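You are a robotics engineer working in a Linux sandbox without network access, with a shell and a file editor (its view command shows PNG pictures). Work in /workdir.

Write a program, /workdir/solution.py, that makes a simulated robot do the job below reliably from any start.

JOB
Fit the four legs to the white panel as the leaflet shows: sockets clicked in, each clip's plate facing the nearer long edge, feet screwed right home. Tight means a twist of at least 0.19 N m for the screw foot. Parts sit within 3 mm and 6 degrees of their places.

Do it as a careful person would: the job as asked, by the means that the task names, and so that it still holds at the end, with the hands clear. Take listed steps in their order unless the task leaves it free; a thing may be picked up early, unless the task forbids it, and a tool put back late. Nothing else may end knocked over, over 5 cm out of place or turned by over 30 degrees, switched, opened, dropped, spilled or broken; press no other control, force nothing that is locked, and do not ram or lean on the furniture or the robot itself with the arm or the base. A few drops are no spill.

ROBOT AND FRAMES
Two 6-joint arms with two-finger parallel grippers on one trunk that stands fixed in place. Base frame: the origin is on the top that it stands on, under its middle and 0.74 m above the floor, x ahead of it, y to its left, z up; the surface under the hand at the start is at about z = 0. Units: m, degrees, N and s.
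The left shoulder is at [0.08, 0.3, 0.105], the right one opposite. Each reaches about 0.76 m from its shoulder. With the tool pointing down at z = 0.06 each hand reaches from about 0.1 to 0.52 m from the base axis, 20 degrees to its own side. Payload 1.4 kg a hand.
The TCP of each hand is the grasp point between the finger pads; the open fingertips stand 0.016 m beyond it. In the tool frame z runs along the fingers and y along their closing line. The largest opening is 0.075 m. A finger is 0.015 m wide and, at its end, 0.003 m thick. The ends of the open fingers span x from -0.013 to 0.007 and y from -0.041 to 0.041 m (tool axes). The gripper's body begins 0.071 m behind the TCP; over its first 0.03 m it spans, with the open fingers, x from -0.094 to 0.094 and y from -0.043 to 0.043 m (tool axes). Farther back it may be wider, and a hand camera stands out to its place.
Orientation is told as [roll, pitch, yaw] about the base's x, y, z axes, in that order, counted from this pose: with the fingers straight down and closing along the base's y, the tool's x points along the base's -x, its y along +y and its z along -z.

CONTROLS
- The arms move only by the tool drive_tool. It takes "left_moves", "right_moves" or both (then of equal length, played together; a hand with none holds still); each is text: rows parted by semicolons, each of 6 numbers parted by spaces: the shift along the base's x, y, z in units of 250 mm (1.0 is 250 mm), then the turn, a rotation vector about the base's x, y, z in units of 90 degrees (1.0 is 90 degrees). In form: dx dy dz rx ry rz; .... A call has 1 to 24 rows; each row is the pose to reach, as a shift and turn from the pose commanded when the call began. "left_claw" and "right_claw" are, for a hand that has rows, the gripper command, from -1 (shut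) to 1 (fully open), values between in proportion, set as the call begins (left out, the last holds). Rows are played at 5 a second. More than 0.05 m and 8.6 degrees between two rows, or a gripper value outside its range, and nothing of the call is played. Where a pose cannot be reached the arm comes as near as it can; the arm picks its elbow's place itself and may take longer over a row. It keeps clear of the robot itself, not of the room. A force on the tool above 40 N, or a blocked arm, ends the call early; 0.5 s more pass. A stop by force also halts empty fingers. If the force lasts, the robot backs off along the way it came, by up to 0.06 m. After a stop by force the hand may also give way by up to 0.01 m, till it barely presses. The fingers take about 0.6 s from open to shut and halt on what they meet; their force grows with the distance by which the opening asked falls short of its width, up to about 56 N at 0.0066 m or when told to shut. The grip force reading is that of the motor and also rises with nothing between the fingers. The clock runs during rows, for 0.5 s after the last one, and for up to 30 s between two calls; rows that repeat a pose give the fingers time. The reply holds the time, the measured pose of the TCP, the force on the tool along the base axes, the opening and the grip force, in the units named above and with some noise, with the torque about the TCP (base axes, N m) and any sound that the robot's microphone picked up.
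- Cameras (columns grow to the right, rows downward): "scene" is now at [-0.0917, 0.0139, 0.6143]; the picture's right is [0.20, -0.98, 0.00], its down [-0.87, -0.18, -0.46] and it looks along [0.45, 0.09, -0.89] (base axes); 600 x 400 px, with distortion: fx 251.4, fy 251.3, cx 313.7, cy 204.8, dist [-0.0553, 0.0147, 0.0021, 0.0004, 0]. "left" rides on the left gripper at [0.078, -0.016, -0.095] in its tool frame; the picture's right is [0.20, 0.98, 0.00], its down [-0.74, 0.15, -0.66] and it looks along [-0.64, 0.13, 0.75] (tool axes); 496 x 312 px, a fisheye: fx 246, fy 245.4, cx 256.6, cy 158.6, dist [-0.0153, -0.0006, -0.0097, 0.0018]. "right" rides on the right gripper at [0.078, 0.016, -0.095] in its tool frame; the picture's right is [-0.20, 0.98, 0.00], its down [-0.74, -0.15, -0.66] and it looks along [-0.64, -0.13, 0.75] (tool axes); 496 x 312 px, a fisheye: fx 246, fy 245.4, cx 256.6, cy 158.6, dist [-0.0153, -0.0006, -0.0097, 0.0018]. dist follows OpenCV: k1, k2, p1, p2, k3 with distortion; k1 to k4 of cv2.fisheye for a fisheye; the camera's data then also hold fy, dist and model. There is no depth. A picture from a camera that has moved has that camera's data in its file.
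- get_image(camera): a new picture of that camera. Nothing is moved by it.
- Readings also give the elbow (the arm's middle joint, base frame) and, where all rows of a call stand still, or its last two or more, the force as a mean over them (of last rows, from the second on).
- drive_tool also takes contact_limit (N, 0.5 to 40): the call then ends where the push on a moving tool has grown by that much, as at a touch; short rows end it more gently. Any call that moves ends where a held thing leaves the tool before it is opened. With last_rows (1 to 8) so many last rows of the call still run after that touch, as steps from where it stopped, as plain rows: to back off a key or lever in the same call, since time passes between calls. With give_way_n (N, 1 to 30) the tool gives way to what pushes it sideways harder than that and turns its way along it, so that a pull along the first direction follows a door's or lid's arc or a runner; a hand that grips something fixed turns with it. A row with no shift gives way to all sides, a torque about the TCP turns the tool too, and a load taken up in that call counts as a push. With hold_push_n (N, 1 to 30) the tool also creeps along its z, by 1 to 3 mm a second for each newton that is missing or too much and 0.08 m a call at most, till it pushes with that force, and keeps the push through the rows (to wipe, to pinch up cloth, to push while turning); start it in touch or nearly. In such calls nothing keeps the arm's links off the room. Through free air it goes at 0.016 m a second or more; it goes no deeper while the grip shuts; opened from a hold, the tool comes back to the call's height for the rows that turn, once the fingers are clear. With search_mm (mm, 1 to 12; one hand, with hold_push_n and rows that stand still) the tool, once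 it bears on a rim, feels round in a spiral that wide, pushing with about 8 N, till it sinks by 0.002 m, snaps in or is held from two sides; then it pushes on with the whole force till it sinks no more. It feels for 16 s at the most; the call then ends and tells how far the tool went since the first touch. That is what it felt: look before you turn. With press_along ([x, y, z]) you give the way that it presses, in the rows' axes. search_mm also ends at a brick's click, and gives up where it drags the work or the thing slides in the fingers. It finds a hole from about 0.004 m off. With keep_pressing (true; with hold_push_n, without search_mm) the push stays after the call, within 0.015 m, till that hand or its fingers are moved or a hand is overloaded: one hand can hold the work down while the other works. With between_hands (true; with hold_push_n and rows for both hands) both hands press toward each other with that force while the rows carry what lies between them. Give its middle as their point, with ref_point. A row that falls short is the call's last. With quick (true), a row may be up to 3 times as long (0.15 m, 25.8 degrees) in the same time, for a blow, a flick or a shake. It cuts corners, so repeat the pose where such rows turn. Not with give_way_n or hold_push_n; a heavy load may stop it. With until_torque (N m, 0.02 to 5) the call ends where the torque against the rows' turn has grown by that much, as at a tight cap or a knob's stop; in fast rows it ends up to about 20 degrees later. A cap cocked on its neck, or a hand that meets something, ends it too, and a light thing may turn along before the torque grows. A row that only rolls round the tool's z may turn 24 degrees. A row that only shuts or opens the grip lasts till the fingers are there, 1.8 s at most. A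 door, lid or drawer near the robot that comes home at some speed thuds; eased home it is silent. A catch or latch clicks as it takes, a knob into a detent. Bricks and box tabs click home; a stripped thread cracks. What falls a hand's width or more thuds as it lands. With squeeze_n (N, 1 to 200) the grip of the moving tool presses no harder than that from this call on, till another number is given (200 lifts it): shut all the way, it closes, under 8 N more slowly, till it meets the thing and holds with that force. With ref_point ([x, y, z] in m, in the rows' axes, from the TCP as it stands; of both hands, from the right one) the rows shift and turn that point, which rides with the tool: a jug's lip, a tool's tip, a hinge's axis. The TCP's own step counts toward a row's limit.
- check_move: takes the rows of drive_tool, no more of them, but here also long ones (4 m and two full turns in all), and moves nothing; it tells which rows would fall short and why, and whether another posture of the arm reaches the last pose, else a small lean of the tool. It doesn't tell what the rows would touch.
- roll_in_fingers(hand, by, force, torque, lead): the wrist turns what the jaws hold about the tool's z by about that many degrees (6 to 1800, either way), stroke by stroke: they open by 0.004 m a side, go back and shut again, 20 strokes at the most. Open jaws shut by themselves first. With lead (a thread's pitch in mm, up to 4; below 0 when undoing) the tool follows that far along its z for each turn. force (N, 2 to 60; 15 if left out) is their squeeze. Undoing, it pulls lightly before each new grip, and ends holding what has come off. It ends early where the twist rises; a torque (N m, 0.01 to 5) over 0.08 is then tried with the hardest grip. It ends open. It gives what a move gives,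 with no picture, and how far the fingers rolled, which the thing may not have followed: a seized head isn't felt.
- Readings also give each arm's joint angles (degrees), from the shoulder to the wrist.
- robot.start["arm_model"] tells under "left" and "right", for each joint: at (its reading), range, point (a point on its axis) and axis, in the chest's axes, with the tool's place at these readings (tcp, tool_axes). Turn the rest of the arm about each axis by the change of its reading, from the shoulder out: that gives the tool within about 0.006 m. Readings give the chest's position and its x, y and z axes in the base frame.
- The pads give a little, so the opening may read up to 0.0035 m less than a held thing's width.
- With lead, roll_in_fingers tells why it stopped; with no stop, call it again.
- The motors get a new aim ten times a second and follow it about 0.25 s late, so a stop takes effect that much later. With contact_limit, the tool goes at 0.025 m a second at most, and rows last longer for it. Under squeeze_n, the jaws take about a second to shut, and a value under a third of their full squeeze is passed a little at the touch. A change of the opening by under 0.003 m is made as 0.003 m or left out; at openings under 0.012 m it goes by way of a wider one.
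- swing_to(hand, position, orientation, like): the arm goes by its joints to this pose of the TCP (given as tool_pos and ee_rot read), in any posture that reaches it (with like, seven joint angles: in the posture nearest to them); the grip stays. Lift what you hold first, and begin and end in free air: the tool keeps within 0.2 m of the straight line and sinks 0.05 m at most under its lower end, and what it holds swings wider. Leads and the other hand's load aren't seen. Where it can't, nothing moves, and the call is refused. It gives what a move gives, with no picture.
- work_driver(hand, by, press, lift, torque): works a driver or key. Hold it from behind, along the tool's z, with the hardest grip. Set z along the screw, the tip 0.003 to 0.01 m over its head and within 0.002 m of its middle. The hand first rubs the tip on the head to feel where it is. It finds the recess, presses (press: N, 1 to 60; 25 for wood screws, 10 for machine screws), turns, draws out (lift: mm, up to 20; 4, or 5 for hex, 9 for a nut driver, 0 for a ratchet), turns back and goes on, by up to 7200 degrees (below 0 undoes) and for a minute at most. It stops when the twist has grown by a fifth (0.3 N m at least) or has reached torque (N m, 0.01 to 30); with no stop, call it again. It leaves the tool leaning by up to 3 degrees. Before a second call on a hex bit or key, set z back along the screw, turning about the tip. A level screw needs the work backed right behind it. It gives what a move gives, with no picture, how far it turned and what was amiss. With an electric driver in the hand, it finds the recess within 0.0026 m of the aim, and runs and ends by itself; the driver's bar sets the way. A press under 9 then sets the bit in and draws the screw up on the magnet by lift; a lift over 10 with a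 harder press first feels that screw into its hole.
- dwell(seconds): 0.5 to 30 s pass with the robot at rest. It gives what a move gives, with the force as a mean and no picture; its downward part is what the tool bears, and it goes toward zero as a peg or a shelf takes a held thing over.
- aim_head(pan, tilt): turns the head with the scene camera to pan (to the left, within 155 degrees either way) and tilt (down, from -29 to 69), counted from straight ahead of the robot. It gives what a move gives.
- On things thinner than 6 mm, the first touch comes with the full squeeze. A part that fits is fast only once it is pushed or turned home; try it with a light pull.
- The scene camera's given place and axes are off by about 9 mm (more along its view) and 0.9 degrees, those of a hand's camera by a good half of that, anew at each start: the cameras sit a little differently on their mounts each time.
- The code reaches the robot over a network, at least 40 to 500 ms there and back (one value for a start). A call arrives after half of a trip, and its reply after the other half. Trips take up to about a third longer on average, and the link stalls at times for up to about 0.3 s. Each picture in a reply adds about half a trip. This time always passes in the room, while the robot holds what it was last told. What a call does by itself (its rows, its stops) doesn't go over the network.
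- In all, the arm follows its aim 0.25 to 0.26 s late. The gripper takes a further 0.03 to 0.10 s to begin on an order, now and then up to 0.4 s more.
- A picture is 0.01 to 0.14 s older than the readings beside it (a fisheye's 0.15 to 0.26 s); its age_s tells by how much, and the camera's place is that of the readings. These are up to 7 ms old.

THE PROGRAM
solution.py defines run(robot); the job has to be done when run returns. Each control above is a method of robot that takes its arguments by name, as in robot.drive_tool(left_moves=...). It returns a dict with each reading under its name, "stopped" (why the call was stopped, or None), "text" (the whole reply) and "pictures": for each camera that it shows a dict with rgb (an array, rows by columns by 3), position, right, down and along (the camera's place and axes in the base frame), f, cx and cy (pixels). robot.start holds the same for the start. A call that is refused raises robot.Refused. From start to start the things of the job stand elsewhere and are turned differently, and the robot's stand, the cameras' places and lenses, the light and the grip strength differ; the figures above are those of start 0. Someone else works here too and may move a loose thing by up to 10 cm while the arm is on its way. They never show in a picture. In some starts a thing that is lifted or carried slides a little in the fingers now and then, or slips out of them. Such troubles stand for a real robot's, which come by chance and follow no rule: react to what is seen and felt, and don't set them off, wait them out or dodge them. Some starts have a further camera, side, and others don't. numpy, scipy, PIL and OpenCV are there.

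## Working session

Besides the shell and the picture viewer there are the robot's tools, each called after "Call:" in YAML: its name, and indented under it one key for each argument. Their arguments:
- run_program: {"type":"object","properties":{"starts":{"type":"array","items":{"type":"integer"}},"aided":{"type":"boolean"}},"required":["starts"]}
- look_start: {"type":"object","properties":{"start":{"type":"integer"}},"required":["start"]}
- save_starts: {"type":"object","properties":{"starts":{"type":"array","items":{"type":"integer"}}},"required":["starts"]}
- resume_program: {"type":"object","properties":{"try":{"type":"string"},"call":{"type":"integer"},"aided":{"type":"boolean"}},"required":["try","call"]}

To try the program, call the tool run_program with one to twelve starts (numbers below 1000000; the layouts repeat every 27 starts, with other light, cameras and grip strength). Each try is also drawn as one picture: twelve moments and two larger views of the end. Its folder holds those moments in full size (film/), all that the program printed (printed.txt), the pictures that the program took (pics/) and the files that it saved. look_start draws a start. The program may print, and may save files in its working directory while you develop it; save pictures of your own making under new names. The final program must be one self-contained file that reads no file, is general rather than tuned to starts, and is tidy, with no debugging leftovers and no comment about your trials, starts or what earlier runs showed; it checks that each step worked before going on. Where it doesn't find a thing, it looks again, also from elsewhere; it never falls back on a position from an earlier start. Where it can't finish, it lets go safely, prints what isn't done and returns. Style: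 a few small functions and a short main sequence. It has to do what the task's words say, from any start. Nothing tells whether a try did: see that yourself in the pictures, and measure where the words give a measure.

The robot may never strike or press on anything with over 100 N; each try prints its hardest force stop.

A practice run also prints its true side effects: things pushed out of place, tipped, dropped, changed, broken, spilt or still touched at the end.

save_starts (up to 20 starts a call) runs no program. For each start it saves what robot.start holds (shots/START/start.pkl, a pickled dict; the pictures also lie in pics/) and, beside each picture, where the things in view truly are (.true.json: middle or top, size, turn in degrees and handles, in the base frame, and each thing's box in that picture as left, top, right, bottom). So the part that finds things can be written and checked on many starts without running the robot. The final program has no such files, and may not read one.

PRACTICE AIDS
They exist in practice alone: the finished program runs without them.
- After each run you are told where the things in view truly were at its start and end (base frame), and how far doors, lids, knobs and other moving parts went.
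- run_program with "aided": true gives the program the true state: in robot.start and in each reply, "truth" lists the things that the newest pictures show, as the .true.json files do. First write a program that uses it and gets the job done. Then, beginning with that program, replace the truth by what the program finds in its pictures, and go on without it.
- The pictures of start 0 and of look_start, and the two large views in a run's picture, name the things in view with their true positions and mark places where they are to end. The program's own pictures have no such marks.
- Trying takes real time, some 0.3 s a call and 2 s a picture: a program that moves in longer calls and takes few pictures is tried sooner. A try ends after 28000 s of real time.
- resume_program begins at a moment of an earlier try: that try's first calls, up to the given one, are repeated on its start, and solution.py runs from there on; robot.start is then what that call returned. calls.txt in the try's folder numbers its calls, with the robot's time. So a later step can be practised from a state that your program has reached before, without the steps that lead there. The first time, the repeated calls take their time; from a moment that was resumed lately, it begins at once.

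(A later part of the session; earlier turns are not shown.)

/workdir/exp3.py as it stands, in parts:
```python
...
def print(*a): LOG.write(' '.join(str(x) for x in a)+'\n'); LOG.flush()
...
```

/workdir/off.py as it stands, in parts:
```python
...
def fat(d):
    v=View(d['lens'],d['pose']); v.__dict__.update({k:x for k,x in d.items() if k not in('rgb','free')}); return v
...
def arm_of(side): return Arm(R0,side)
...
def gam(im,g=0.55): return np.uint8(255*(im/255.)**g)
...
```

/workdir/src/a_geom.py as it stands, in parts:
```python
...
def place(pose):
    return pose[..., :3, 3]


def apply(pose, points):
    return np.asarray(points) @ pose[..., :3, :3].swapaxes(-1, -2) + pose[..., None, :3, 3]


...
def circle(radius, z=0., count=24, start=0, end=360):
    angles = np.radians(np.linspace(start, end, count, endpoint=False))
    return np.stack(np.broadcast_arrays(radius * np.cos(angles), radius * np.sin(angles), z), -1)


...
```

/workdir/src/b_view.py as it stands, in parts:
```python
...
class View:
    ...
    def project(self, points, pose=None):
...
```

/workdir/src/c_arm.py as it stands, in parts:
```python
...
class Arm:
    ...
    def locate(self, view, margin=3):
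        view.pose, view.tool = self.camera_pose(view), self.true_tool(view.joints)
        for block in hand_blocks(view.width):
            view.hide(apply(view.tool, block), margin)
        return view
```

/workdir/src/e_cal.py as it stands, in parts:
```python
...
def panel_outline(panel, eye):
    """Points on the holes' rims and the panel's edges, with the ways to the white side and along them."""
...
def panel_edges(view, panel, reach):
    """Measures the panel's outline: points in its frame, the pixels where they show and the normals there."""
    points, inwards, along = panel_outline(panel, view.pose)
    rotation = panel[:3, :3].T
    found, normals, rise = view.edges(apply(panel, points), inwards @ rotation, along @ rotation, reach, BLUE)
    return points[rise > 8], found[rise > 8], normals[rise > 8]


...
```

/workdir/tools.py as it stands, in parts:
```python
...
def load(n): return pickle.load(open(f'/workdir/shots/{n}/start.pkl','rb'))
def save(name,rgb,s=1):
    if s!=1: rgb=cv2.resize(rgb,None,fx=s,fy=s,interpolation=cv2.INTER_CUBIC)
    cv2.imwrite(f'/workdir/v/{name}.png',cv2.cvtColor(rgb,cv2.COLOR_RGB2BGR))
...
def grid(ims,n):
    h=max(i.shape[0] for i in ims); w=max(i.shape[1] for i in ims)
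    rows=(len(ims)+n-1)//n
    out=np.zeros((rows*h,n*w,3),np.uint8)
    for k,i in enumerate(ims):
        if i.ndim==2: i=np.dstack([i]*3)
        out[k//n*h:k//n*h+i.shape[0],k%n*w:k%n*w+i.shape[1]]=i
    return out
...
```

```bash
cd /workdir && cat src/f_parts.py src/g_grasp.py src/z_debug.py; cat x1.py x3.py x5.py x6.py; cat mk.sh ed.py
```

```text
# ---------------------------------------------------------------- the parts and their outlines

# A part's frame has its origin in the middle of its lower end and z along its axis; a clip's plate faces +x.
PROFILES = {'socket': [[(0.007, 0), (0.007, 0.012)], [(0.0268, 0.0125), (0.0268, 0.016)], [(0.0196, 0.016), (0.0196, 0.04)]],
            'tube': [[(0.0158, 0), (0.0158, 0.095)]],
            'foot': [[(0.0105, 0), (0.0105, 0.024)], [(0.0256, 0.024), (0.0256, 0.0355), (0.023, 0.038)]]}  # convex pieces: (radius, z)
HEIGHT = {'panel': 0, 'socket': 0.04, 'tube': 0.095, 'clip': 0.018, 'foot': 0.038}
CLIP = [0.0165, 0.0205, 0.006, 0.0263, 0.030, 0.0218]
RING = [0.0153]
MOUTH = {'socket': 0.017, 'tube': 0.0122}


def sides(corners, spacing=0.004):
    """Points along a line of corners, and its direction at each."""
    pairs = [(a + part * (b - a), (b - a) / norm(b - a)) for a, b in zip(corners, corners[1:])
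             for count in [max(1, round(norm(b - a) / spacing))] for part in (np.arange(count) + 0.5) / count]
    return np.array(pairs).swapaxes(0, 1)


def silhouette(kind, eye):
    """The outline of a round part as seen from a point in its frame."""
    sight = ([0, 0, HEIGHT[kind] / 2] - eye) / norm([0, 0, HEIGHT[kind] / 2] - eye)
    across = np.linalg.svd([sight])[2][1:].T

    def flat(points):
        return np.float32((points - eye) @ across / ((points - eye) @ sight)[:, None])

    pieces = [np.vstack([circle(radius, z, 40) for radius, z in piece]) for piece in PROFILES[kind]]
    hulls = [piece[cv2.convexHull(flat(piece), returnPoints=False).ravel()] for piece in pieces]
    outline = []
    for hull in hulls:
        points, along = sides(np.vstack([hull, hull[:1]]))
        outwards = np.cross(along, points - eye)
        outwards *= np.sign(((points - hull.mean(0)) * outwards).sum(1))[:, None] / norm(outwards)[:, None]
        others = [flat(other) for other in hulls if other is not hull]
        bare = [all(cv2.pointPolygonTest(other, spot, False) < 0 for other in others) for spot in flat(points).tolist()]
        outline.append(np.array([points, outwards, along])[:, bare])
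    return np.concatenate(outline, 1)


def outline(kind, eye):
    """Points where a part shows an edge, the ways to its brighter side, and the ways along it."""
    top = HEIGHT[kind]
    if kind == 'panel':
        return panel_outline(np.eye(4), shift(*eye))
    if kind == 'clip':
        inner, outer, neck, back, front, half = CLIP
        corners = np.vstack([circle(inner, top, 14, 0, 158), circle(outer, top, 14, 147, 12),
                             [[x, y, top] for x, y in [(outer, neck), (back, neck), (back, half), (front, half), (front, 0)]]])
        points, along = sides(corners)
        half = np.array([points, np.cross(along, [0, 0, 1]), along])
        return np.concatenate([half, half * [1, -1, 1]], 1)
    edges = silhouette(kind, eye)
    if kind == 'foot':
        return edges
    rim = circle(1, 0, 24)
    mouth = np.array([MOUTH[kind] * rim + [0, 0, top], rim, np.cross(rim, [0, 0, 1])])
    if kind == 'tube':  # its top is a bright ring
        ring = np.array([RING[0] * rim + [0, 0, top], -rim, np.cross(rim, [0, 0, 1])])
        edges = np.concatenate([edges[:, edges[0, :, 2] < top - 0.002], ring[:, rim @ eye > 0.03]], 1)
    return np.concatenate([edges, mouth], 1)


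def outline_in(view, kind, pose):
    points, outwards, along = outline(kind, place(inv(pose) @ view.pose))
    return points, outwards @ pose[:3, :3].T, along @ pose[:3, :3].T


def channel_of(kind):
    return BLUE if kind in ('clip', 'panel') else RED


def contrast(views, kind, pose, slides, blur=2.5):
    """How well the views show the part's outline at the pose, for each of some slides of it."""
    total, count = 0, 0
    for view in views:
        points, outwards, _ = outline_in(view, kind, pose)
        points = apply(pose, points)
        pixels = view.project(points)
        normals = view.project(points + 1e-4 * outwards) - pixels
        normals *= blur / (norm(normals)[:, None] + 1e-12)
        pixels = view.project(points + slides[:, None])
        light, dark = (sample(view.rgb[..., channel_of(kind)], pixels + side * normals) + 10 for side in (1, -1))
        seen = view.shows(pixels + normals) & view.shows(pixels - normals)
        total = total + (np.clip(np.log(light / dark) / (0.35 if kind == 'clip' else 0.6), -1, 1) * seen).sum(1)
        count = count + 0.7 * seen.sum(1) + 0.3 * len(points)
    return total / count


def refine(views, kind, pose, freedom, reaches=(6, 3, 2)):
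    """Fits the part's outline to the edges in the views; freedom holds the expected shifts and turns."""
    middle = shift(z=HEIGHT[kind] / 2)
    free = np.nonzero(freedom)[0]

    def moved(x):
        change = np.zeros(6)
        change[free] = x[:len(free)] * np.array(freedom)[free]
        return shift(*change[:3]) @ pose @ middle @ turn(*change[3:]) @ inv(middle)

    def residuals(x):
        now, slips = moved(x), np.r_[x[len(free):], 0, 0].reshape(-1, 2) * 0.7
        return np.concatenate([((view.project(apply(now, points)) + slip - found) * normals).sum(1)
                               for slip, (view, points, found, normals) in zip(slips, marks)]) / (0.35 * reach)

    x = np.zeros(len(free) + 2 * len(views) - 2)  # all views but the last may be a little off
    for reach in reaches:
        marks, now, count = [], moved(x), 0
        for view in views:
            points, outwards, along = outline_in(view, kind, now)
            found, normals, rise = view.edges(apply(now, points), outwards, along, reach + (view is not views[-1]),
                                              channel_of(kind))
            marks.append((view, points[rise > 4], found[rise > 4], normals[rise > 4]))
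            count += 0.7 * view.shows(found).sum() + 0.3 * len(points)
        x = solve(residuals, x, 3)
    return moved(x), (1 / (1 + residuals(x) ** 2)).sum() / count


def find_part(views, kind, near, reach=0.02):
    """The pose of a part that lies near a point, and how much of its outline the views bear out."""
    steps = np.arange(-reach, reach + 1e-6, 0.0025 if kind == 'clip' else 0.004)
    slides = lattice(steps, steps, [0] if kind == 'clip' else [-0.008, 0, 0.008])
    turns = {'socket': [np.eye(4)] + [turn(*33 * way) for way in circle(1, count=8)],
             'clip': turn(z=np.arange(0, 360, 12))}.get(kind, [np.eye(4)])
    guesses = []
    for turned in turns:
        pose = shift(*near) @ turned @ shift(z=-HEIGHT[kind] / 2)
        scores = contrast(views, kind, pose, slides)
        guesses.append((scores.max(), shift(*slides[scores.argmax()]) @ pose))
    guesses.sort(key=lambda guess: -guess[0])
    freedom = [0.005] * 3 + {'socket': [8, 8, 0], 'tube': [1, 1, 0], 'clip': [3, 3, 8], 'foot': [3, 3, 0]}[kind]
    return max((refine(views, kind, pose, freedom, (5, 4, 3, 2)) for _, pose in guesses[:3]), key=lambda fit: fit[1])


# ---------------------------------------------------------------- choosing a grasp

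RADIUS = {'socket': 0.027, 'tube': 0.016, 'clip': 0.021, 'foot': 0.0256}
GRIP_WIDTH = {'socket': 0.039, 'tube': 0.032, 'clip': 0.041, 'foot': 0.051}
TIP_HEIGHT = {'socket': 0.023, 'tube': 0.05, 'clip': 0.005, 'foot': 0.028}  # of the fingertips on the part
LEANS = np.arange(-45, 66, 5)
SPINS = np.arange(0, 360, 10)
RACK_TOP = 0.026


class Part:
    def __init__(self, kind, pose):
        self.kind, self.pose = kind, pose

    @property
    def middle(self):
        return place(self.pose @ shift(z=HEIGHT[self.kind] / 2))

    def blocks(self):
        if self.kind == 'clip':
            x, y, top = place(self.pose @ shift(0.028, 0, 0.018))
            yaw = np.degrees(np.arctan2(self.pose[1, 0], self.pose[0, 0]))
            return [block(x, y, top, 0.002, 0.022, yaw=yaw), block(*place(self.pose @ shift(z=0.018)), radius=0.021)]
        lean = np.hypot(*self.pose[:2, 2])
        return [block(*place(self.pose @ shift(z=z)) + [0, 0, lean * radius], radius=radius)
                for piece in PROFILES[self.kind] for radius, z in piece[1:2]]

    def balls(self):
        """The part as balls in its own frame."""
        radius = {'clip': 0.034, 'tube': 0.018}.get(self.kind, 0.028)
        return balls([0, 0, min(0.016, HEIGHT[self.kind] / 2)], [0, 0, HEIGHT[self.kind] - 0.012], radius, 5)


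def grasps(kind):
    """Poses of the tool in a part's frame, by lean and by spin about its axis."""
    leans, spins = LEANS[:, None], SPINS[None]
    deeper = np.where(kind == 'tube', 0.01, 0.) + 0 * leans
    on_axis = shift(-0.002 + 0.004 * (leans < 0), 0, deeper - 0.015)
    return turn(z=spins) @ shift(z=TIP_HEIGHT[kind] + deeper) @ turn(y=-leans) @ FINGERS_DOWN @ on_axis


def opening(kind):
    return min(GRIP_WIDTH[kind] + 0.018, OPEN)


def backed(tool, by=0.07):
    return tool @ shift(z=-by)


def risks(arm, tools, blocks, width):
    """How awkward it is to pass through each list of tool poses; inf where it cannot be done."""
    joints = arm.readings_for(np.stack(tools))
    room = joint_room(joints).min(0)
    risk = np.full(room.shape, np.inf)
    able = room > 3
    if able.any():
        free = clearance(arm, joints[:, able], blocks, width).min(0)
        twist = (joints[0, able, 4] / 50) ** 2 + (joints[0, able, 5] / 100) ** 2
        risk[able] = np.where(free > -0.001, 8 * np.exp(-free / 0.004) + 4 * np.exp(-room[able] / 5) + twist, np.inf)
    return risk


def grasp_risks(arm, kind, pose, blocks, lift):
    tools = pose @ grasps(kind)
    risk = risks(arm, [tools, backed(tools, 0.035), backed(tools), shift(z=lift) @ tools], blocks, opening(kind))
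    if kind == 'clip':  # the fingers must miss both the plate and the gap
        aside = abs((SPINS + 90) % 180 - 90)
        risk = np.where(aside <= 20, risk + (aside / 15) ** 2, np.inf)
    return risk


import pickle, time
np.set_printoptions(precision=4, suppress=True, linewidth=200)
_LOG = []
def DEBUG(*a):
    if not _LOG: _LOG.append(open('log.txt', 'w'))
    _LOG[0].write(' '.join(('%.4f' % x if isinstance(x, (float, np.floating)) else str(x)) for x in a) + '\n'); _LOG[0].flush()
def DUMP(name, thing):
    pickle.dump(thing, open(name + '.pkl', 'wb'))
def slim(v): return dict(v.__dict__, rgb=None, free=None)
UNSEEN = [block(0.3, 0.1, 0.1, 1, 1), block(0.8, 0.1, 0.28, 0.33, 0.45)]
def park(arm): return np.array([55 * np.sign(SHOULDERS[arm.side][1]), 0, 85, 60, 0, 0.])
def setup(robot):
    arms = left, right = Arm(robot, 'left'), Arm(robot, 'right')
    for arm in arms:
        arm.follow([arm.joints + [0, -15, 15, -10, 0, 0]])
        travel(arm, park(arm), UNSEEN)
    sv = head_view(robot, 15, 58)
    rough = find_panel(sv); DEBUG('rough', rough[:3])
    views = {}
    for arm, count in (right, 7), (left, 10):
        views[arm] = []
        for q in calibration_postures(arm, rough, UNSEEN, arm.look(), count):
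            travel(arm, q, UNSEEN); views[arm].append(arm.look()); DEBUG(q, place(arm.tool))
        if arm is right: travel(arm, park(arm), UNSEEN)
    DUMP('cal', (rough, slim(sv), {a.side: [slim(v) for v in views[a]] for a in views}))
    t = time.time(); panel = calibrate(views, rough); DEBUG('time', time.time() - t)
    return left, right, panel
KIND = {'leg socket': 'socket', 'leg tube': 'tube', 'plinth clip': 'clip', 'screw foot': 'foot'}
class Spy:
    """keeps the newest truth"""
    def __init__(s, robot): s.r = robot; s.start = robot.start; s.Refused = robot.Refused; s.truth = []; s.note(robot.start)
    def note(s, r):
        for t in r.get('truth') or []:
            s.truth = [u for u in s.truth if not (u['name'] == t['name'] and norm(np.subtract(u['centre'], t['centre'])) < 0.03)] + [t]
        s.last = r.get('truth') or getattr(s, 'last', None)
    def __getattr__(s, k):
        def f(**a):
            r = getattr(s.r, k)(**a); s.note(r); return r
        return f
def true_blocks(truth, skip=None):
    out = [block(0.3, 0.1, 0.027, 1, 1)]
    for t in truth:
        if t is skip: continue
        x, y, z = t['centre']
        if t['name'] == 'leaflet': out += [block(x, y, 0.1, 0.21, 0.097, yaw=t['yaw']), block(x, y, 0.27, 0.21, 0.06, yaw=t['yaw'])]
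        else: out.append(block(x, y, min(t['foot_top_z'][1], z + 0.05), radius=t['size'][1] / 2))
    if not any(t['name'] == 'leaflet' for t in truth): out.append(UNSEEN[1])
    return out
def hand_on(pose, spins, leans):
    spin, lean = lattice(spins, leans).T
    return pose @ turn(z=spin) @ turn(y=-lean) @ FINGERS_DOWN, spin, lean
def save_state(left, right, panel, **more):
    DUMP('state', dict(panel=panel, arms={a.side: {k: v for k, v in a.__dict__.items() if k not in ('robot', 'reply')} for a in (left, right)}, **more))
def load_state(robot, path):
    st = pickle.load(open(path, 'rb')); arms = [Arm(robot, s) for s in ('left', 'right')]
    for a in arms: a.__dict__.update(st['arms'][a.side])
    return arms[0], arms[1], st['panel'], st
def note(arm, tag, ref=None):
    r = arm.reply; s = arm.side; T = arm.tool
    extra = [l for l in r['text'].split('\n') if not l.startswith(('t:', 'left', 'right', 'chest', 'head'))]
    DEBUG(tag, 't', r['t'], ((place(T) - (0 if ref is None else place(ref))) * 1000).round(1), '' if ref is None else turn_between(ref, T).round(1), 'F', r[s + '_wrist_force'], 'M', r[s + '_torque'], 'w %.1f g' % (arm.width * 1000), r[s + '_gripper_force'], r['stopped'] or '', *extra)
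SHOTS = []
def snap(arm, tag=''):
    v = arm.look(); SHOTS.append(dict(slim(v), who=arm.side, tag=tag)); return v
def true_of(robot, kind, near):
    c = [t for t in robot.last if KIND.get(t['name']) == kind]
    t = min(c, key=lambda t: norm(np.array(t['centre']) - near)) if c else None
    return t and (t['centre'], t['tilt'], t['yaw'])
def xpick(arm, kind, near, blocks, lean, squeeze=200):
    pose = shift(*near) @ shift(z=-HEIGHT[kind] / 2); views = []
    if kind == 'clip': pose = pose @ turn(z=arm.yaw_hint - 90)
    for k in range(2):
        risk = grasp_risks(arm, kind, pose, blocks, 0.05) + abs(LEANS - lean)[:, None] * 0.3
        i = np.unravel_index(risk.argmin(), risk.shape); G = grasps(kind)[i]; DEBUG('grasp', kind, LEANS[i[0]], SPINS[i[1]], risk[i])
        assert np.isfinite(risk[i])
        if k == 0: arm.grip(opening(kind)); travel(arm, arm.readings_for(backed(pose @ G, 0.09)), blocks + Part(kind, pose).blocks())
        else: arm.follow(arm.line_to(backed(pose @ G, 0.05)))
        views.append(snap(arm, 'pick'))
        new, score = find_part(views, kind, place(pose @ shift(z=HEIGHT[kind] / 2)))
        pose = new if kind == 'clip' else new @ turn(z=0); DEBUG('found', place(pose), pose[:3, 2], score)
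    risk = grasp_risks(arm, kind, pose, blocks, 0.05) + norm(turn_between(arm.tool, (pose @ grasps(kind)).reshape(-1, 4, 4))).reshape(risk.shape) * 0.3
    i = np.unravel_index(risk.argmin(), risk.shape); G = grasps(kind)[i]
    arm.follow(arm.line_to(backed(pose @ G, 0.03))); arm.settle(backed(pose @ G, 0.03), 0.0015)
    arm.follow(arm.line_to(pose @ G), step=0.01); arm.settle(pose @ G); note(arm, 'at grasp', pose @ G); snap(arm, 'grasp')
    arm.grip(0, squeeze); note(arm, 'shut', pose @ G)
    held = inv(arm.tool) @ pose
    arm.follow(arm.line_to(shift(z=0.05) @ arm.tool), step=0.02); note(arm, 'lifted', pose @ G)
    v = snap(arm, 'held'); P, sc = refine([v], kind, v.tool @ held, [0.002] * 3 + [2, 2, 3 * (kind == 'clip')])
    DEBUG('held', place(held) * 1000, place(inv(v.tool) @ P) * 1000, turn_between(held, inv(v.tool) @ P), sc)
    return held, LEANS[i[0]]
def xhover(arm, kind, held, target, blocks, up):
    """goes over the target; gives the tool pose at the target"""
    tools = target @ turn(z=SPINS if kind != 'clip' else np.zeros(1)) @ inv(held)
    risk = risks(arm, [shift(z=up) @ tools, shift(z=up - 0.02) @ tools], blocks, arm.width); tool = tools[risk.argmin()]; DEBUG('place risk', risk.min(), arm.readings_for(tool))
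    assert np.isfinite(risk.min())
    b = Part(kind, held).balls(); load = np.c_[apply(held, b[:, :3]), b[:, 3]]
    high = arm.readings_for(shift(z=up + 0.015) @ tool)
    travel(arm, high, blocks, load); arm.follow(arm.line_to(shift(z=up) @ tool)); arm.settle(shift(z=up) @ tool); note(arm, 'hover', tool)
    return tool
def run(robot):
    robot = Spy(robot)
    left, right, panel = setup(robot); arm = left
    try:
        travel(left, park(left), UNSEEN); head_view(robot, 20, 55); truth = list(robot.truth)
        t = min((t for t in truth if t['name'] == 'leg socket' and t['tilt'] == 0), key=lambda t: norm(np.array(t['centre']) - [0.26, 0.5, 0]))
        B = true_blocks(truth, t)
        held, lean = xpick(arm, 'socket', np.array(t['centre']), B, 10)
        target = panel @ shift(*HOLES[1]) @ shift(z=-0.0125)
        tool = xhover(arm, 'socket', held, target, B, 0.035)
        v = snap(arm, 'hover')
        P, sc = refine([v], 'socket', v.tool @ held, [0.002] * 3 + [2, 2, 0]); DEBUG('held', place(inv(v.tool) @ P) * 1000, turn_between(held, inv(v.tool) @ P), sc)
        P, sc = refine([v], 'panel', panel, [0.002] * 3 + [0.3] * 3); DEBUG('hole', (apply(P, HOLES) - apply(panel, HOLES))[1] * 1000, sc)
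        arm.grip(0); save_state(left, right, panel, held=held, tool=tool, truth=truth)
        arm.follow(arm.line_to(shift(z=0.016) @ tool)); arm.settle(shift(z=0.016) @ tool, 0.0004); note(arm, 'low', tool)
        for k in range(16):
            arm.drive([arm.aim + arm.readings_for(shift(z=-0.002) @ tool) - arm.readings_for(tool)] * 2); note(arm, 'down %d' % (14 - 2 * k), tool)
            if arm.reply['stopped'] or arm.force[2] > 25: break
        snap(arm, 'pressed'); DEBUG(true_of(robot, 'socket', place(target)))
    finally: DUMP('shots', SHOTS)
#!/bin/bash
cd /workdir; cat src/[a-y]_*.py src/z_debug.py "$@" > solution.py; python -c "import solution"
def rep(f,a,b):
    f=f if '.' in f else __import__('glob').glob(f'/workdir/src/{f}_*.py')[0]
    s=open(f).read(); assert s.count(a)==1,(f,a,s.count(a)); open(f,'w').write(s.replace(a,b))
```

```bash
cd /workdir && tail -40 runs/010_start12/calls.txt | cut -c1-220; cat runs/010_start12/log.txt | tail -32; ls runs/010_start12 runs/010_start12/film; cat tools.py off.py sh.py mock.py t3.py
```

```text
86 120.1 s drive_tool
87 121.5 s drive_tool
88 122.5 s drive_tool
89 122.7 s get_image
90 125.1 s drive_tool
91 126.1 s drive_tool
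92 127.1 s drive_tool
93 128.1 s drive_tool
94 129.0 s drive_tool
95 130.0 s drive_tool
96 131.0 s drive_tool
97 132.0 s drive_tool
98 133.0 s drive_tool
99 133.3 s get_image
100 134.4 s drive_tool
101 135.4 s drive_tool
102 136.4 s drive_tool
103 137.4 s drive_tool
104 138.4 s drive_tool
105 139.4 s drive_tool
106 140.4 s drive_tool
107 141.4 s drive_tool
108 142.6 s drive_tool
109 143.8 s drive_tool
110 145.0 s drive_tool
111 146.2 s drive_tool
112 147.4 s drive_tool
113 148.6 s drive_tool
114 149.8 s drive_tool
115 150.9 s drive_tool
116 152.1 s drive_tool
117 153.3 s drive_tool
118 154.5 s drive_tool
119 155.7 s drive_tool
120 156.9 s drive_tool
121 158.1 s drive_tool
122 159.3 s drive_tool
123 160.5 s drive_tool
124 161.4 s drive_tool
125 161.8 s get_image
 [-0.4 -0.6  0.8 -1.2  0.   0.3  1.6 -0.9  0.  -0.1 -0.9  0.1 -1.  -0.5  0.  -0.3  0.2  0.7  0.2  0.2]] [0.8931 0.0045 0.2271 0.2308 0.6203 1.0878 1.0299 0.7406]
time 2.9559
grasp socket 10 40 1.4872
found [0.2724 0.4945 0.0128] [0.0184 0.0039 0.9998] 0.7711
grasp socket 10 20 2.0728
found [0.2725 0.4942 0.0125] [0.0146 0.0054 0.9999] 0.7593
at grasp t 117.5000 [-0.2 -0.2 -0.4] [-0.   0.  -0.3] F [-0.6, -0.4, 0.0] M [0.02, -0.01, 0.03] w 57.1 g 0.0000 
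shut t 120.1000 [-0.3 -0.4  0.9] [-0.2 -0.1 -0.3] F [-0.7, 0.7, -0.2] M [0.02, -0.01, 0.0] w 38.3 g 51.1000 
lifted t 121.5000 [-0.3 -0.2 46.4] [-0.8  0.6 -0.3] F [-0.1, 0.0, -1.7] M [0.01, -0.05, 0.02] w 38.3 g 50.9000 
held [ 5.7727  0.4057 38.5724] [ 6.415   0.5735 37.687 ] [ 0.3328 -0.8587 -0.0562] 0.6514
place risk 0.4459 [  9.724   19.7817  97.6858  55.6957  -6.2867 -40.7231]
hover t 132.0000 [-0.2  1.  34.8] [-0.1  0.  -0.1] F [-1.1, 0.6, -1.6] M [0.0, 0.03, 0.0] w 38.3 g 51.0000 
held [ 6.2699  0.5603 37.9529] [ 0.4212 -0.517  -0.0731] 0.5730
hole [-1.8631  0.1195 -4.0684] 0.4950
low t 141.4000 [-0.4  0.5 14.7] [ 0.1  0.2 -0.2] F [0.4, 0.5, -1.0] M [0.01, 0.04, 0.0] w 38.3 g 51.1000 
down 14 t 142.6000 [ 0.5  0.9 14.9] [ 0.1 -0.1 -0.1] F [-0.5, -0.7, -0.5] M [0.03, 0.0, -0.01] w 38.3 g 51.5000 
down 12 t 143.8000 [ 2.6  1.3 14.8] [ 0.1 -0.5 -0.1] F [-0.3, -0.5, -0.2] M [0.02, 0.04, 0.02] w 38.3 g 51.1000 
down 10 t 145.0000 [ 3.8  1.5 14.7] [ 0.2 -0.9 -0.1] F [0.6, -0.2, 0.6] M [0.03, 0.02, 0.03] w 38.3 g 51.1000 
down 8 t 146.2000 [ 3.1  1.4 13.1] [ 0.2 -0.8 -0.1] F [1.1, 0.6, 1.0] M [0.0, 0.0, 0.06] w 38.3 g 51.5000 
down 6 t 147.4000 [ 2.6  1.3 11. ] [ 0.2 -0.8 -0.1] F [1.6, 0.1, 0.2] M [-0.02, 0.03, 0.01] w 38.3 g 50.8000 
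down 4 t 148.6000 [2.9 1.3 9.8] [ 0.2 -0.9 -0.1] F [0.1, -0.5, -0.2] M [0.02, -0.02, 0.05] w 38.3 g 50.8000 
down 2 t 149.8000 [2.4 1.3 7.5] [ 0.2 -0.9 -0.1] F [-0.5, 0.3, 0.3] M [-0.01, 0.03, 0.03] w 38.3 g 51.0000 
down 0 t 150.9000 [3.1 1.4 7.2] [ 0.2 -1.2 -0.1] F [0.8, -0.5, 1.2] M [0.03, 0.06, 0.02] w 38.3 g 51.2000 
down -2 t 152.1000 [3.1 1.4 7.2] [ 0.2 -1.2 -0.1] F [1.2, 0.5, 3.5] M [0.0, 0.04, 0.0] w 38.3 g 50.7000 
down -4 t 153.3000 [3.1 1.4 7.2] [ 0.2 -1.2 -0.1] F [0.7, -0.1, 5.2] M [0.01, 0.03, 0.02] w 38.3 g 51.0000 
down -6 t 154.5000 [3.2 1.4 7. ] [ 0.2 -1.1 -0.1] F [0.0, -0.8, 6.3] M [-0.01, 0.0, -0.01] w 38.3 g 50.5000 
down -8 t 155.7000 [3.2 1.4 7. ] [ 0.2 -1.1 -0.1] F [0.7, 0.7, 6.9] M [-0.03, 0.06, 0.02] w 38.3 g 51.2000 
down -10 t 156.9000 [3.1 1.4 6.8] [ 0.2 -1.2 -0.1] F [0.3, 0.3, 8.8] M [-0.04, 0.04, 0.05] w 38.3 g 51.3000 
down -12 t 158.1000 [3.1 1.4 6.7] [ 0.2 -1.2 -0.1] F [-0.1, -0.2, 9.9] M [-0.05, 0.04, 0.04] w 38.3 g 51.0000 
down -14 t 159.3000 [3.  1.4 6.6] [ 0.3 -1.7 -0.2] F [-0.5, 0.3, 11.2] M [-0.06, 0.08, 0.07] w 38.3 g 51.2000 
down -16 t 160.5000 [3.  1.4 6.6] [ 0.3 -1.7 -0.2] F [-1.2, 0.7, 11.8] M [-0.03, 0.0, -0.02] w 38.3 g 50.6000 
([0.41, 0.351, 0.038], 3, -60.0)
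runs/010_start12:
cal.pkl
calls.txt
film
film.png
log.txt
pics
printed.txt
shots.pkl
solution.py
state.pkl

runs/010_start12/film:
00_0s.png
01_9s.png
02_29s.png
03_42s.png
04_56s.png
05_68s.png
06_88s.png
07_101s.png
08_113s.png
09_127s.png
10_151s.png
11_162s.png
import pickle, cv2, numpy as np, json
def load(n): return pickle.load(open(f'/workdir/shots/{n}/start.pkl','rb'))
def save(name,rgb,s=1):
    if s!=1: rgb=cv2.resize(rgb,None,fx=s,fy=s,interpolation=cv2.INTER_CUBIC)
    cv2.imwrite(f'/workdir/v/{name}.png',cv2.cvtColor(rgb,cv2.COLOR_RGB2BGR))
def rd(p): return cv2.cvtColor(cv2.imread(p),cv2.COLOR_BGR2RGB)
def grid(ims,n):
    h=max(i.shape[0] for i in ims); w=max(i.shape[1] for i in ims)
    rows=(len(ims)+n-1)//n
    out=np.zeros((rows*h,n*w,3),np.uint8)
    for k,i in enumerate(ims):
        if i.ndim==2: i=np.dstack([i]*3)
        out[k//n*h:k//n*h+i.shape[0],k%n*w:k%n*w+i.shape[1]]=i
    return out
def truth(n):
    out={}
    for c in ('scene','left','right'):
        for t in json.load(open(f'/workdir/shots/{n}/pics/000_{c}.true.json'))['things']:
            out[(t['name'],tuple(t['centre']))]=t
    return list(out.values())
def lpic(path):
    p=json.load(open(path+'.json')); p={k:(np.array(v) if isinstance(v,list) else v) for k,v in p.items()}; p['rgb']=rd(path+'.png'); return p
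import solution as S, numpy as np, pickle, tools, cv2
from solution import *
S.DEBUG=print
def fat(d):
    v=View(d['lens'],d['pose']); v.__dict__.update({k:x for k,x in d.items() if k not in('rgb','free')}); return v
class R0:
    start=tools.load(0)
def arm_of(side): return Arm(R0,side)
def data(run):
    D=pickle.load(open(f'runs/{run}/data.pkl','rb')); A={}
    for h,c in D['cal'].items():
        a=A[h]=arm_of(h); a.offsets,a.sag,a.base,a.mount=c
    D['arms']=A
    for k in('close','survey'):
        D[k]=[A[d['who']].locate(fat(d)) if d['who'] in A else fat(d) for d in D[k]]
    return D
def crop(v,c,r=55,s=2,im=None):
    u=v.project([c])[0]; im=v.lens['rgb'] if im is None else im
    M=np.array([[s,0,s*(r-u[0])],[0,s,s*(r-u[1])]]); return cv2.warpAffine(im,M,(2*r*s,2*r*s),flags=cv2.INTER_CUBIC), (lambda uv: uv*s+M[:,2])
def gam(im,g=0.55): return np.uint8(255*(im/255.)**g)
def tilt_of(P): return np.degrees(np.arccos(np.clip(P[2,2],-1,1)))
def centre_of(kind,P): return apply(P,[[0.0065*(kind=='clip'),0,HEIGHT[kind]/2]])[0]
def drawfit(v,kind,P,r=55,s=2):
    im,f=crop(v,centre_of(kind,P),r,s); im=gam(im,0.7)
    pts=outline_in(v,kind,P)[0]
    for u in f(v.project(apply(P,pts))): cv2.circle(im,tuple(np.int32(u.round())),1,(255,0,0),-1)
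    return im
def groups(D):
    G={}
    for v in D['close']: G.setdefault(tuple(v.truth['centre']),[]).append(v)
    return [(KIND[g[0].truth['name']],g[0].truth,g) for g in G.values()]
import sys,pickle,tools,glob,numpy as np,cv2
run=sys.argv[1]; S=pickle.load(open(glob.glob(f'/workdir/runs/{run}*/shots.pkl')[0],'rb')); sel=eval('np.arange(len(S))[%s]'%(sys.argv[2] if len(sys.argv)>2 else ':'))
ims=[]
for k in sel:
    im=np.uint8(255*(S[k]['lens']['rgb'][:230,110:400]/255.)**0.7); im=cv2.resize(im,None,fx=1.5,fy=1.5,interpolation=cv2.INTER_CUBIC); cv2.putText(im,f"{k} {S[k]['tag']}",(4,16),0,0.6,(255,0,0),2); ims.append(im)
tools.save('a',tools.grid(ims,4 if len(ims)>6 else 3))
"""kinematic stand-in for the robot: catches crashes and tests planning"""
import numpy as np, tools, copy
from scipy.spatial.transform import Rotation as Rot
class Mock:
    class Refused(Exception): pass
    def __init__(s,S,n):
        s.S=S; s.start=tools.load(n); s.T={}; s.w={}; s.on={}; s.calls=0; s.rows=0
        for h in ('left','right'):
            T=S.shift(*s.start[h+'_tool_pos']); T[:3,:3]=Rot.from_euler('xyz',s.start[h+'_ee_rot'],degrees=True).as_matrix(); s.T[h]=T@S.FINGERS_DOWN; s.w[h]=0.075
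            s.on[h]=S.inv(s.T[h])@S.given_pose(s.start['pictures'][h])
        s.start['truth']=tools.truth(n)
    def reply(s):
        r=dict(s.start,pictures={},stopped=None); s.calls+=1
        for h,T in s.T.items():
            r[h+'_tool_pos']=T[:3,3].copy(); r[h+'_ee_rot']=Rot.from_matrix((T@s.S.FINGERS_DOWN)[:3,:3]).as_euler('xyz',degrees=True); r[h+'_grip_width']=s.w[h]
        return r
    def drive_tool(s,**a):
        for h in s.T:
            if h+'_moves' in a:
                rows=np.array([[float(x) for x in r.split()] for r in a[h+'_moves'].split(';')]); assert len(rows)<=24 and np.isfinite(rows).all(); s.rows+=len(rows)
                d=np.diff(np.vstack([np.zeros(6),rows]),axis=0); assert s.S.norm(d[:,:3]).max()*0.25<0.05
                Rs=Rot.from_rotvec(np.vstack([np.zeros(3),rows[:,3:]*90]),degrees=True); assert np.degrees((Rs[1:]*Rs[:-1].inv()).magnitude()).max()<8.6
                p=s.T[h][:3,3]+rows[-1,:3]*0.25; s.T[h]=s.S.turn(*rows[-1,3:]*90)@s.T[h]; s.T[h][:3,3]=p
                if h+'_claw' in a: s.w[h]=(a[h+'_claw']+1)*0.0375
        return s.reply()
    def __getattr__(s,k): return lambda **a:s.reply()
    def get_image(s,camera):
        p=dict(s.start['pictures'][camera])
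        if camera!='scene': C=s.T[camera]@s.on[camera]; p.update(position=C[:3,3],right=C[:3,0],down=C[:3,1],along=C[:3,2])
        return dict(pictures={camera:p},truth=s.start['truth'])
import solution as S, mock, numpy as np, time, os, sys, traceback
os.chdir('/tmp'); S.DEBUG=lambda *a: print(*a) if not isinstance(a[0],np.ndarray) and a[0] not in ('rough','time') else 0
for n in map(int,sys.argv[1:]):
    r=mock.Mock(S,n); t=time.time()
    S.calibrate=lambda v,r:r; S.find_part=lambda v,k,n,**a:(S.shift(*n)@S.shift(z=-S.HEIGHT[k]/2),1)
    try: S.run(r); ok='ok'
    except Exception as e: ok=traceback.format_exc()
    print(n,ok,r.calls,r.rows,round(time.time()-t,1))
```

View /workdir/start0/pics/000_scene.png

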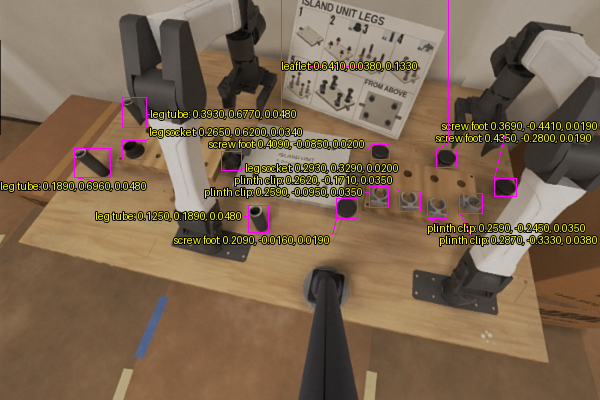

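```bash
cd /workdir && cat > /tmp/a.py <<'E'
import sys; sys.path.insert(0,'/workdir')
from off import *
SH=pickle.load(open('runs/010_start12/shots.pkl','rb')); st=pickle.load(open('runs/010_start12/state.pkl','rb'))
a=arm_of('left'); a.__dict__.update(st['arms']['left']); print(a.offsets,a.sag,place(a.mount)*1000,place(a.base)*1000)
ims=[]
for d in SH:
    v=a.locate(fat(d)); print(d['tag'],v.joints.round(1))
    im=cv2.resize(gam(v.lens['rgb'],0.7),None,fx=2,fy=2,interpolation=cv2.INTER_CUBIC)
    pts=panel_outline(st['panel'],v.pose)[0]
    for u in v.project(apply(st['panel'],pts))*2+0.5: cv2.circle(im,tuple(np.int32(u.round())),1,(255,0,0),-1)
    ims.append(im)
tools.save('a',tools.grid(ims[-2:],1))
E
python /tmp/a.py
```

```text
[-0.6609 -0.4489  0.8388 -2.4058  0.0054  1.0158] [ 0.      0.1747 -0.0104  0.2558  0.      0.    ] [-0.5317 -3.4995  0.3206] [-0.2758  0.8948  1.0702]
pick [44.3 -0.4 99.8 71.6  0.5  2. ]
pick [ 42.6   2.4 105.4  64.8   2.7  20.1]
grasp [ 41.6   6.7 113.2  52.9   3.1  20. ]
held [ 41.7   5.4 103.8  64.5   3.3  20. ]
hover [  9.9  18.3  91.6  63.2  -6.2 -40.5]
pressed [  9.9  18.5  97.9  55.   -6.3 -40.4]
```

View /workdir/v/a.png

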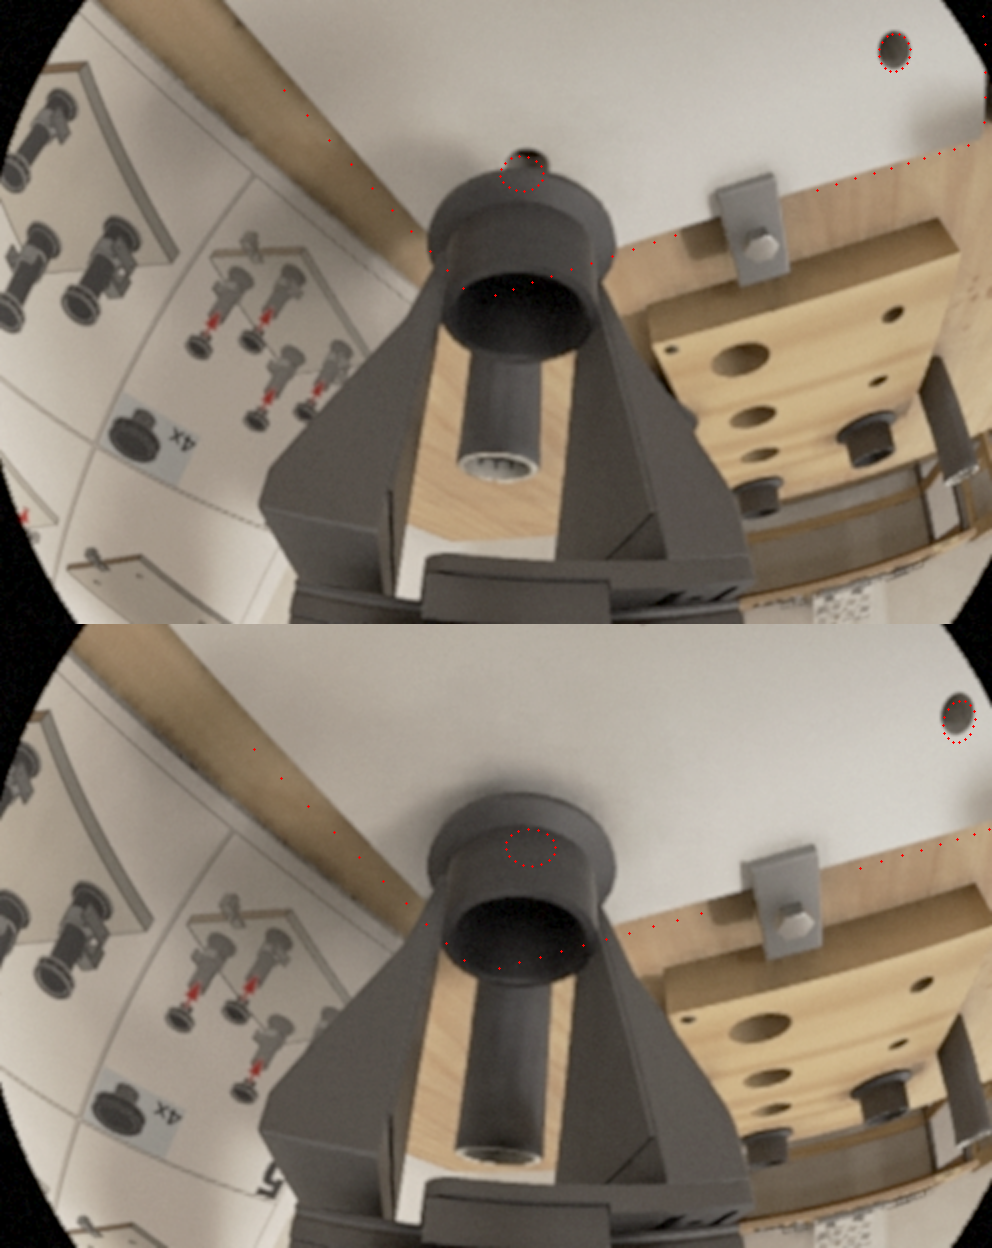

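```bash
cd /workdir && cat t4.py; cat > /tmp/a.py <<'E'
import sys; sys.path.insert(0,'/workdir')
from off import *
SH=pickle.load(open('runs/010_start12/shots.pkl','rb')); st=pickle.load(open('runs/010_start12/state.pkl','rb'))
rough,sv,V=pickle.load(open('runs/010_start12/cal.pkl','rb'))
a=arm_of('left'); a.__dict__.update(st['arms']['left'])
panel=st['panel']; print(panel)
ims=[]
for d in V['left']:
    v=a.locate(fat(d)); p,f,n=panel_edges(v,panel,4); r=((v.project(apply(panel,p))-f)*n).sum(1)
    far=p[:,0]>0.119; near=p[:,0]<-0.119; 
    print(v.joints.round(0),place(v.tool),len(p),'med',np.median(abs(r)).round(2),'far',far.sum(),np.median(r[far]).round(2) if far.any() else None,'near',near.sum(),np.median(r[near]).round(2) if near.any() else None)
    im=gam(v.lens['rgb'],0.7).copy()
    pts=panel_outline(st['panel'],v.pose)[0]
    for u in v.project(apply(st['panel'],pts)): cv2.circle(im,tuple(np.int32(u.round())),0,(255,0,0),-1)
    ims.append(im)
tools.save('a',tools.grid(ims[:9],3))
E
python /tmp/a.py
```

```text
from off import *
import sys
for run in sys.argv[1:]:
    rough,sv,vs=pickle.load(open(f'runs/{run}/cal.pkl','rb'))
    views={}
    for h in vs:
        a=arm_of(h); views[a]=[a.locate(fat(d)) for d in vs[h]]; print(fingertips(a,views[a])[1])
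    P=calibrate(views,rough); ims=[]
    for a in views:
        for v in views[a]:
            pts,f,n=panel_edges(v,P,2); im=v.lens['rgb'].copy(); e=((v.project(apply(P,pts))-f)*n).sum(1)
            for u,ee in zip(f,e): cv2.circle(im,tuple(np.int32(u.round())),1,(255,0,0) if abs(ee)>0.7 else (0,200,0),-1)
            ims.append(im[:220]); print(len(pts),'%.2f'%np.median(abs(e)),end=' | ')
    tools.save('a',tools.grid(ims,4))
[[ 1.      0.0098  0.      0.3406]
 [-0.0098  1.      0.      0.2487]
 [ 0.      0.      1.      0.018 ]
 [ 0.      0.      0.      1.    ]]
[-56.   4.  88.  69. -37. -93.] [0.3164 0.0298 0.1958] 144 med 0.31 far 20 -0.35 near 20 0.13
[-52. -40. 124.  39. -25. -78.] [0.2579 0.0894 0.2561] 124 med 0.41 far 20 0.25 near 0 None
[-20. -47. 119.  84.   3. -78.] [0.1688 0.2044 0.2008] 115 med 0.41 far 17 -0.09 near 0 None
[-58. -23. 109.  75. -27. -67.] [0.2093 0.1297 0.1905] 118 med 0.23 far 20 0.4 near 0 None
[-30. -28. 112.  64.  11. -35.] [0.2288 0.1345 0.2072] 114 med 0.48 far 16 -0.17 near 0 None
[ -6. -45. 107.  82. -17.  36.] [0.1953 0.3582 0.2595] 116 med 0.66 far 20 -0.1 near 0 None
[ 13. -45. 129.  58.  -5.  38.] [0.2423 0.3827 0.1724] 115 med 0.4 far 19 -0.44 near 0 None
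[ 28. -19. 105.  75.   8.  44.] [0.2601 0.4122 0.1916] 118 med 0.25 far 18 0.29 near 0 None
[  5. -36. 121.  80.  26.  51.] [0.2072 0.2687 0.166 ] 119 med 0.61 far 20 0.56 near 0 None
[-41. -33. 127.  76. -30.  96.] [0.2663 0.2763 0.1798] 122 med 0.28 far 16 0.47 near 17 0.24
```

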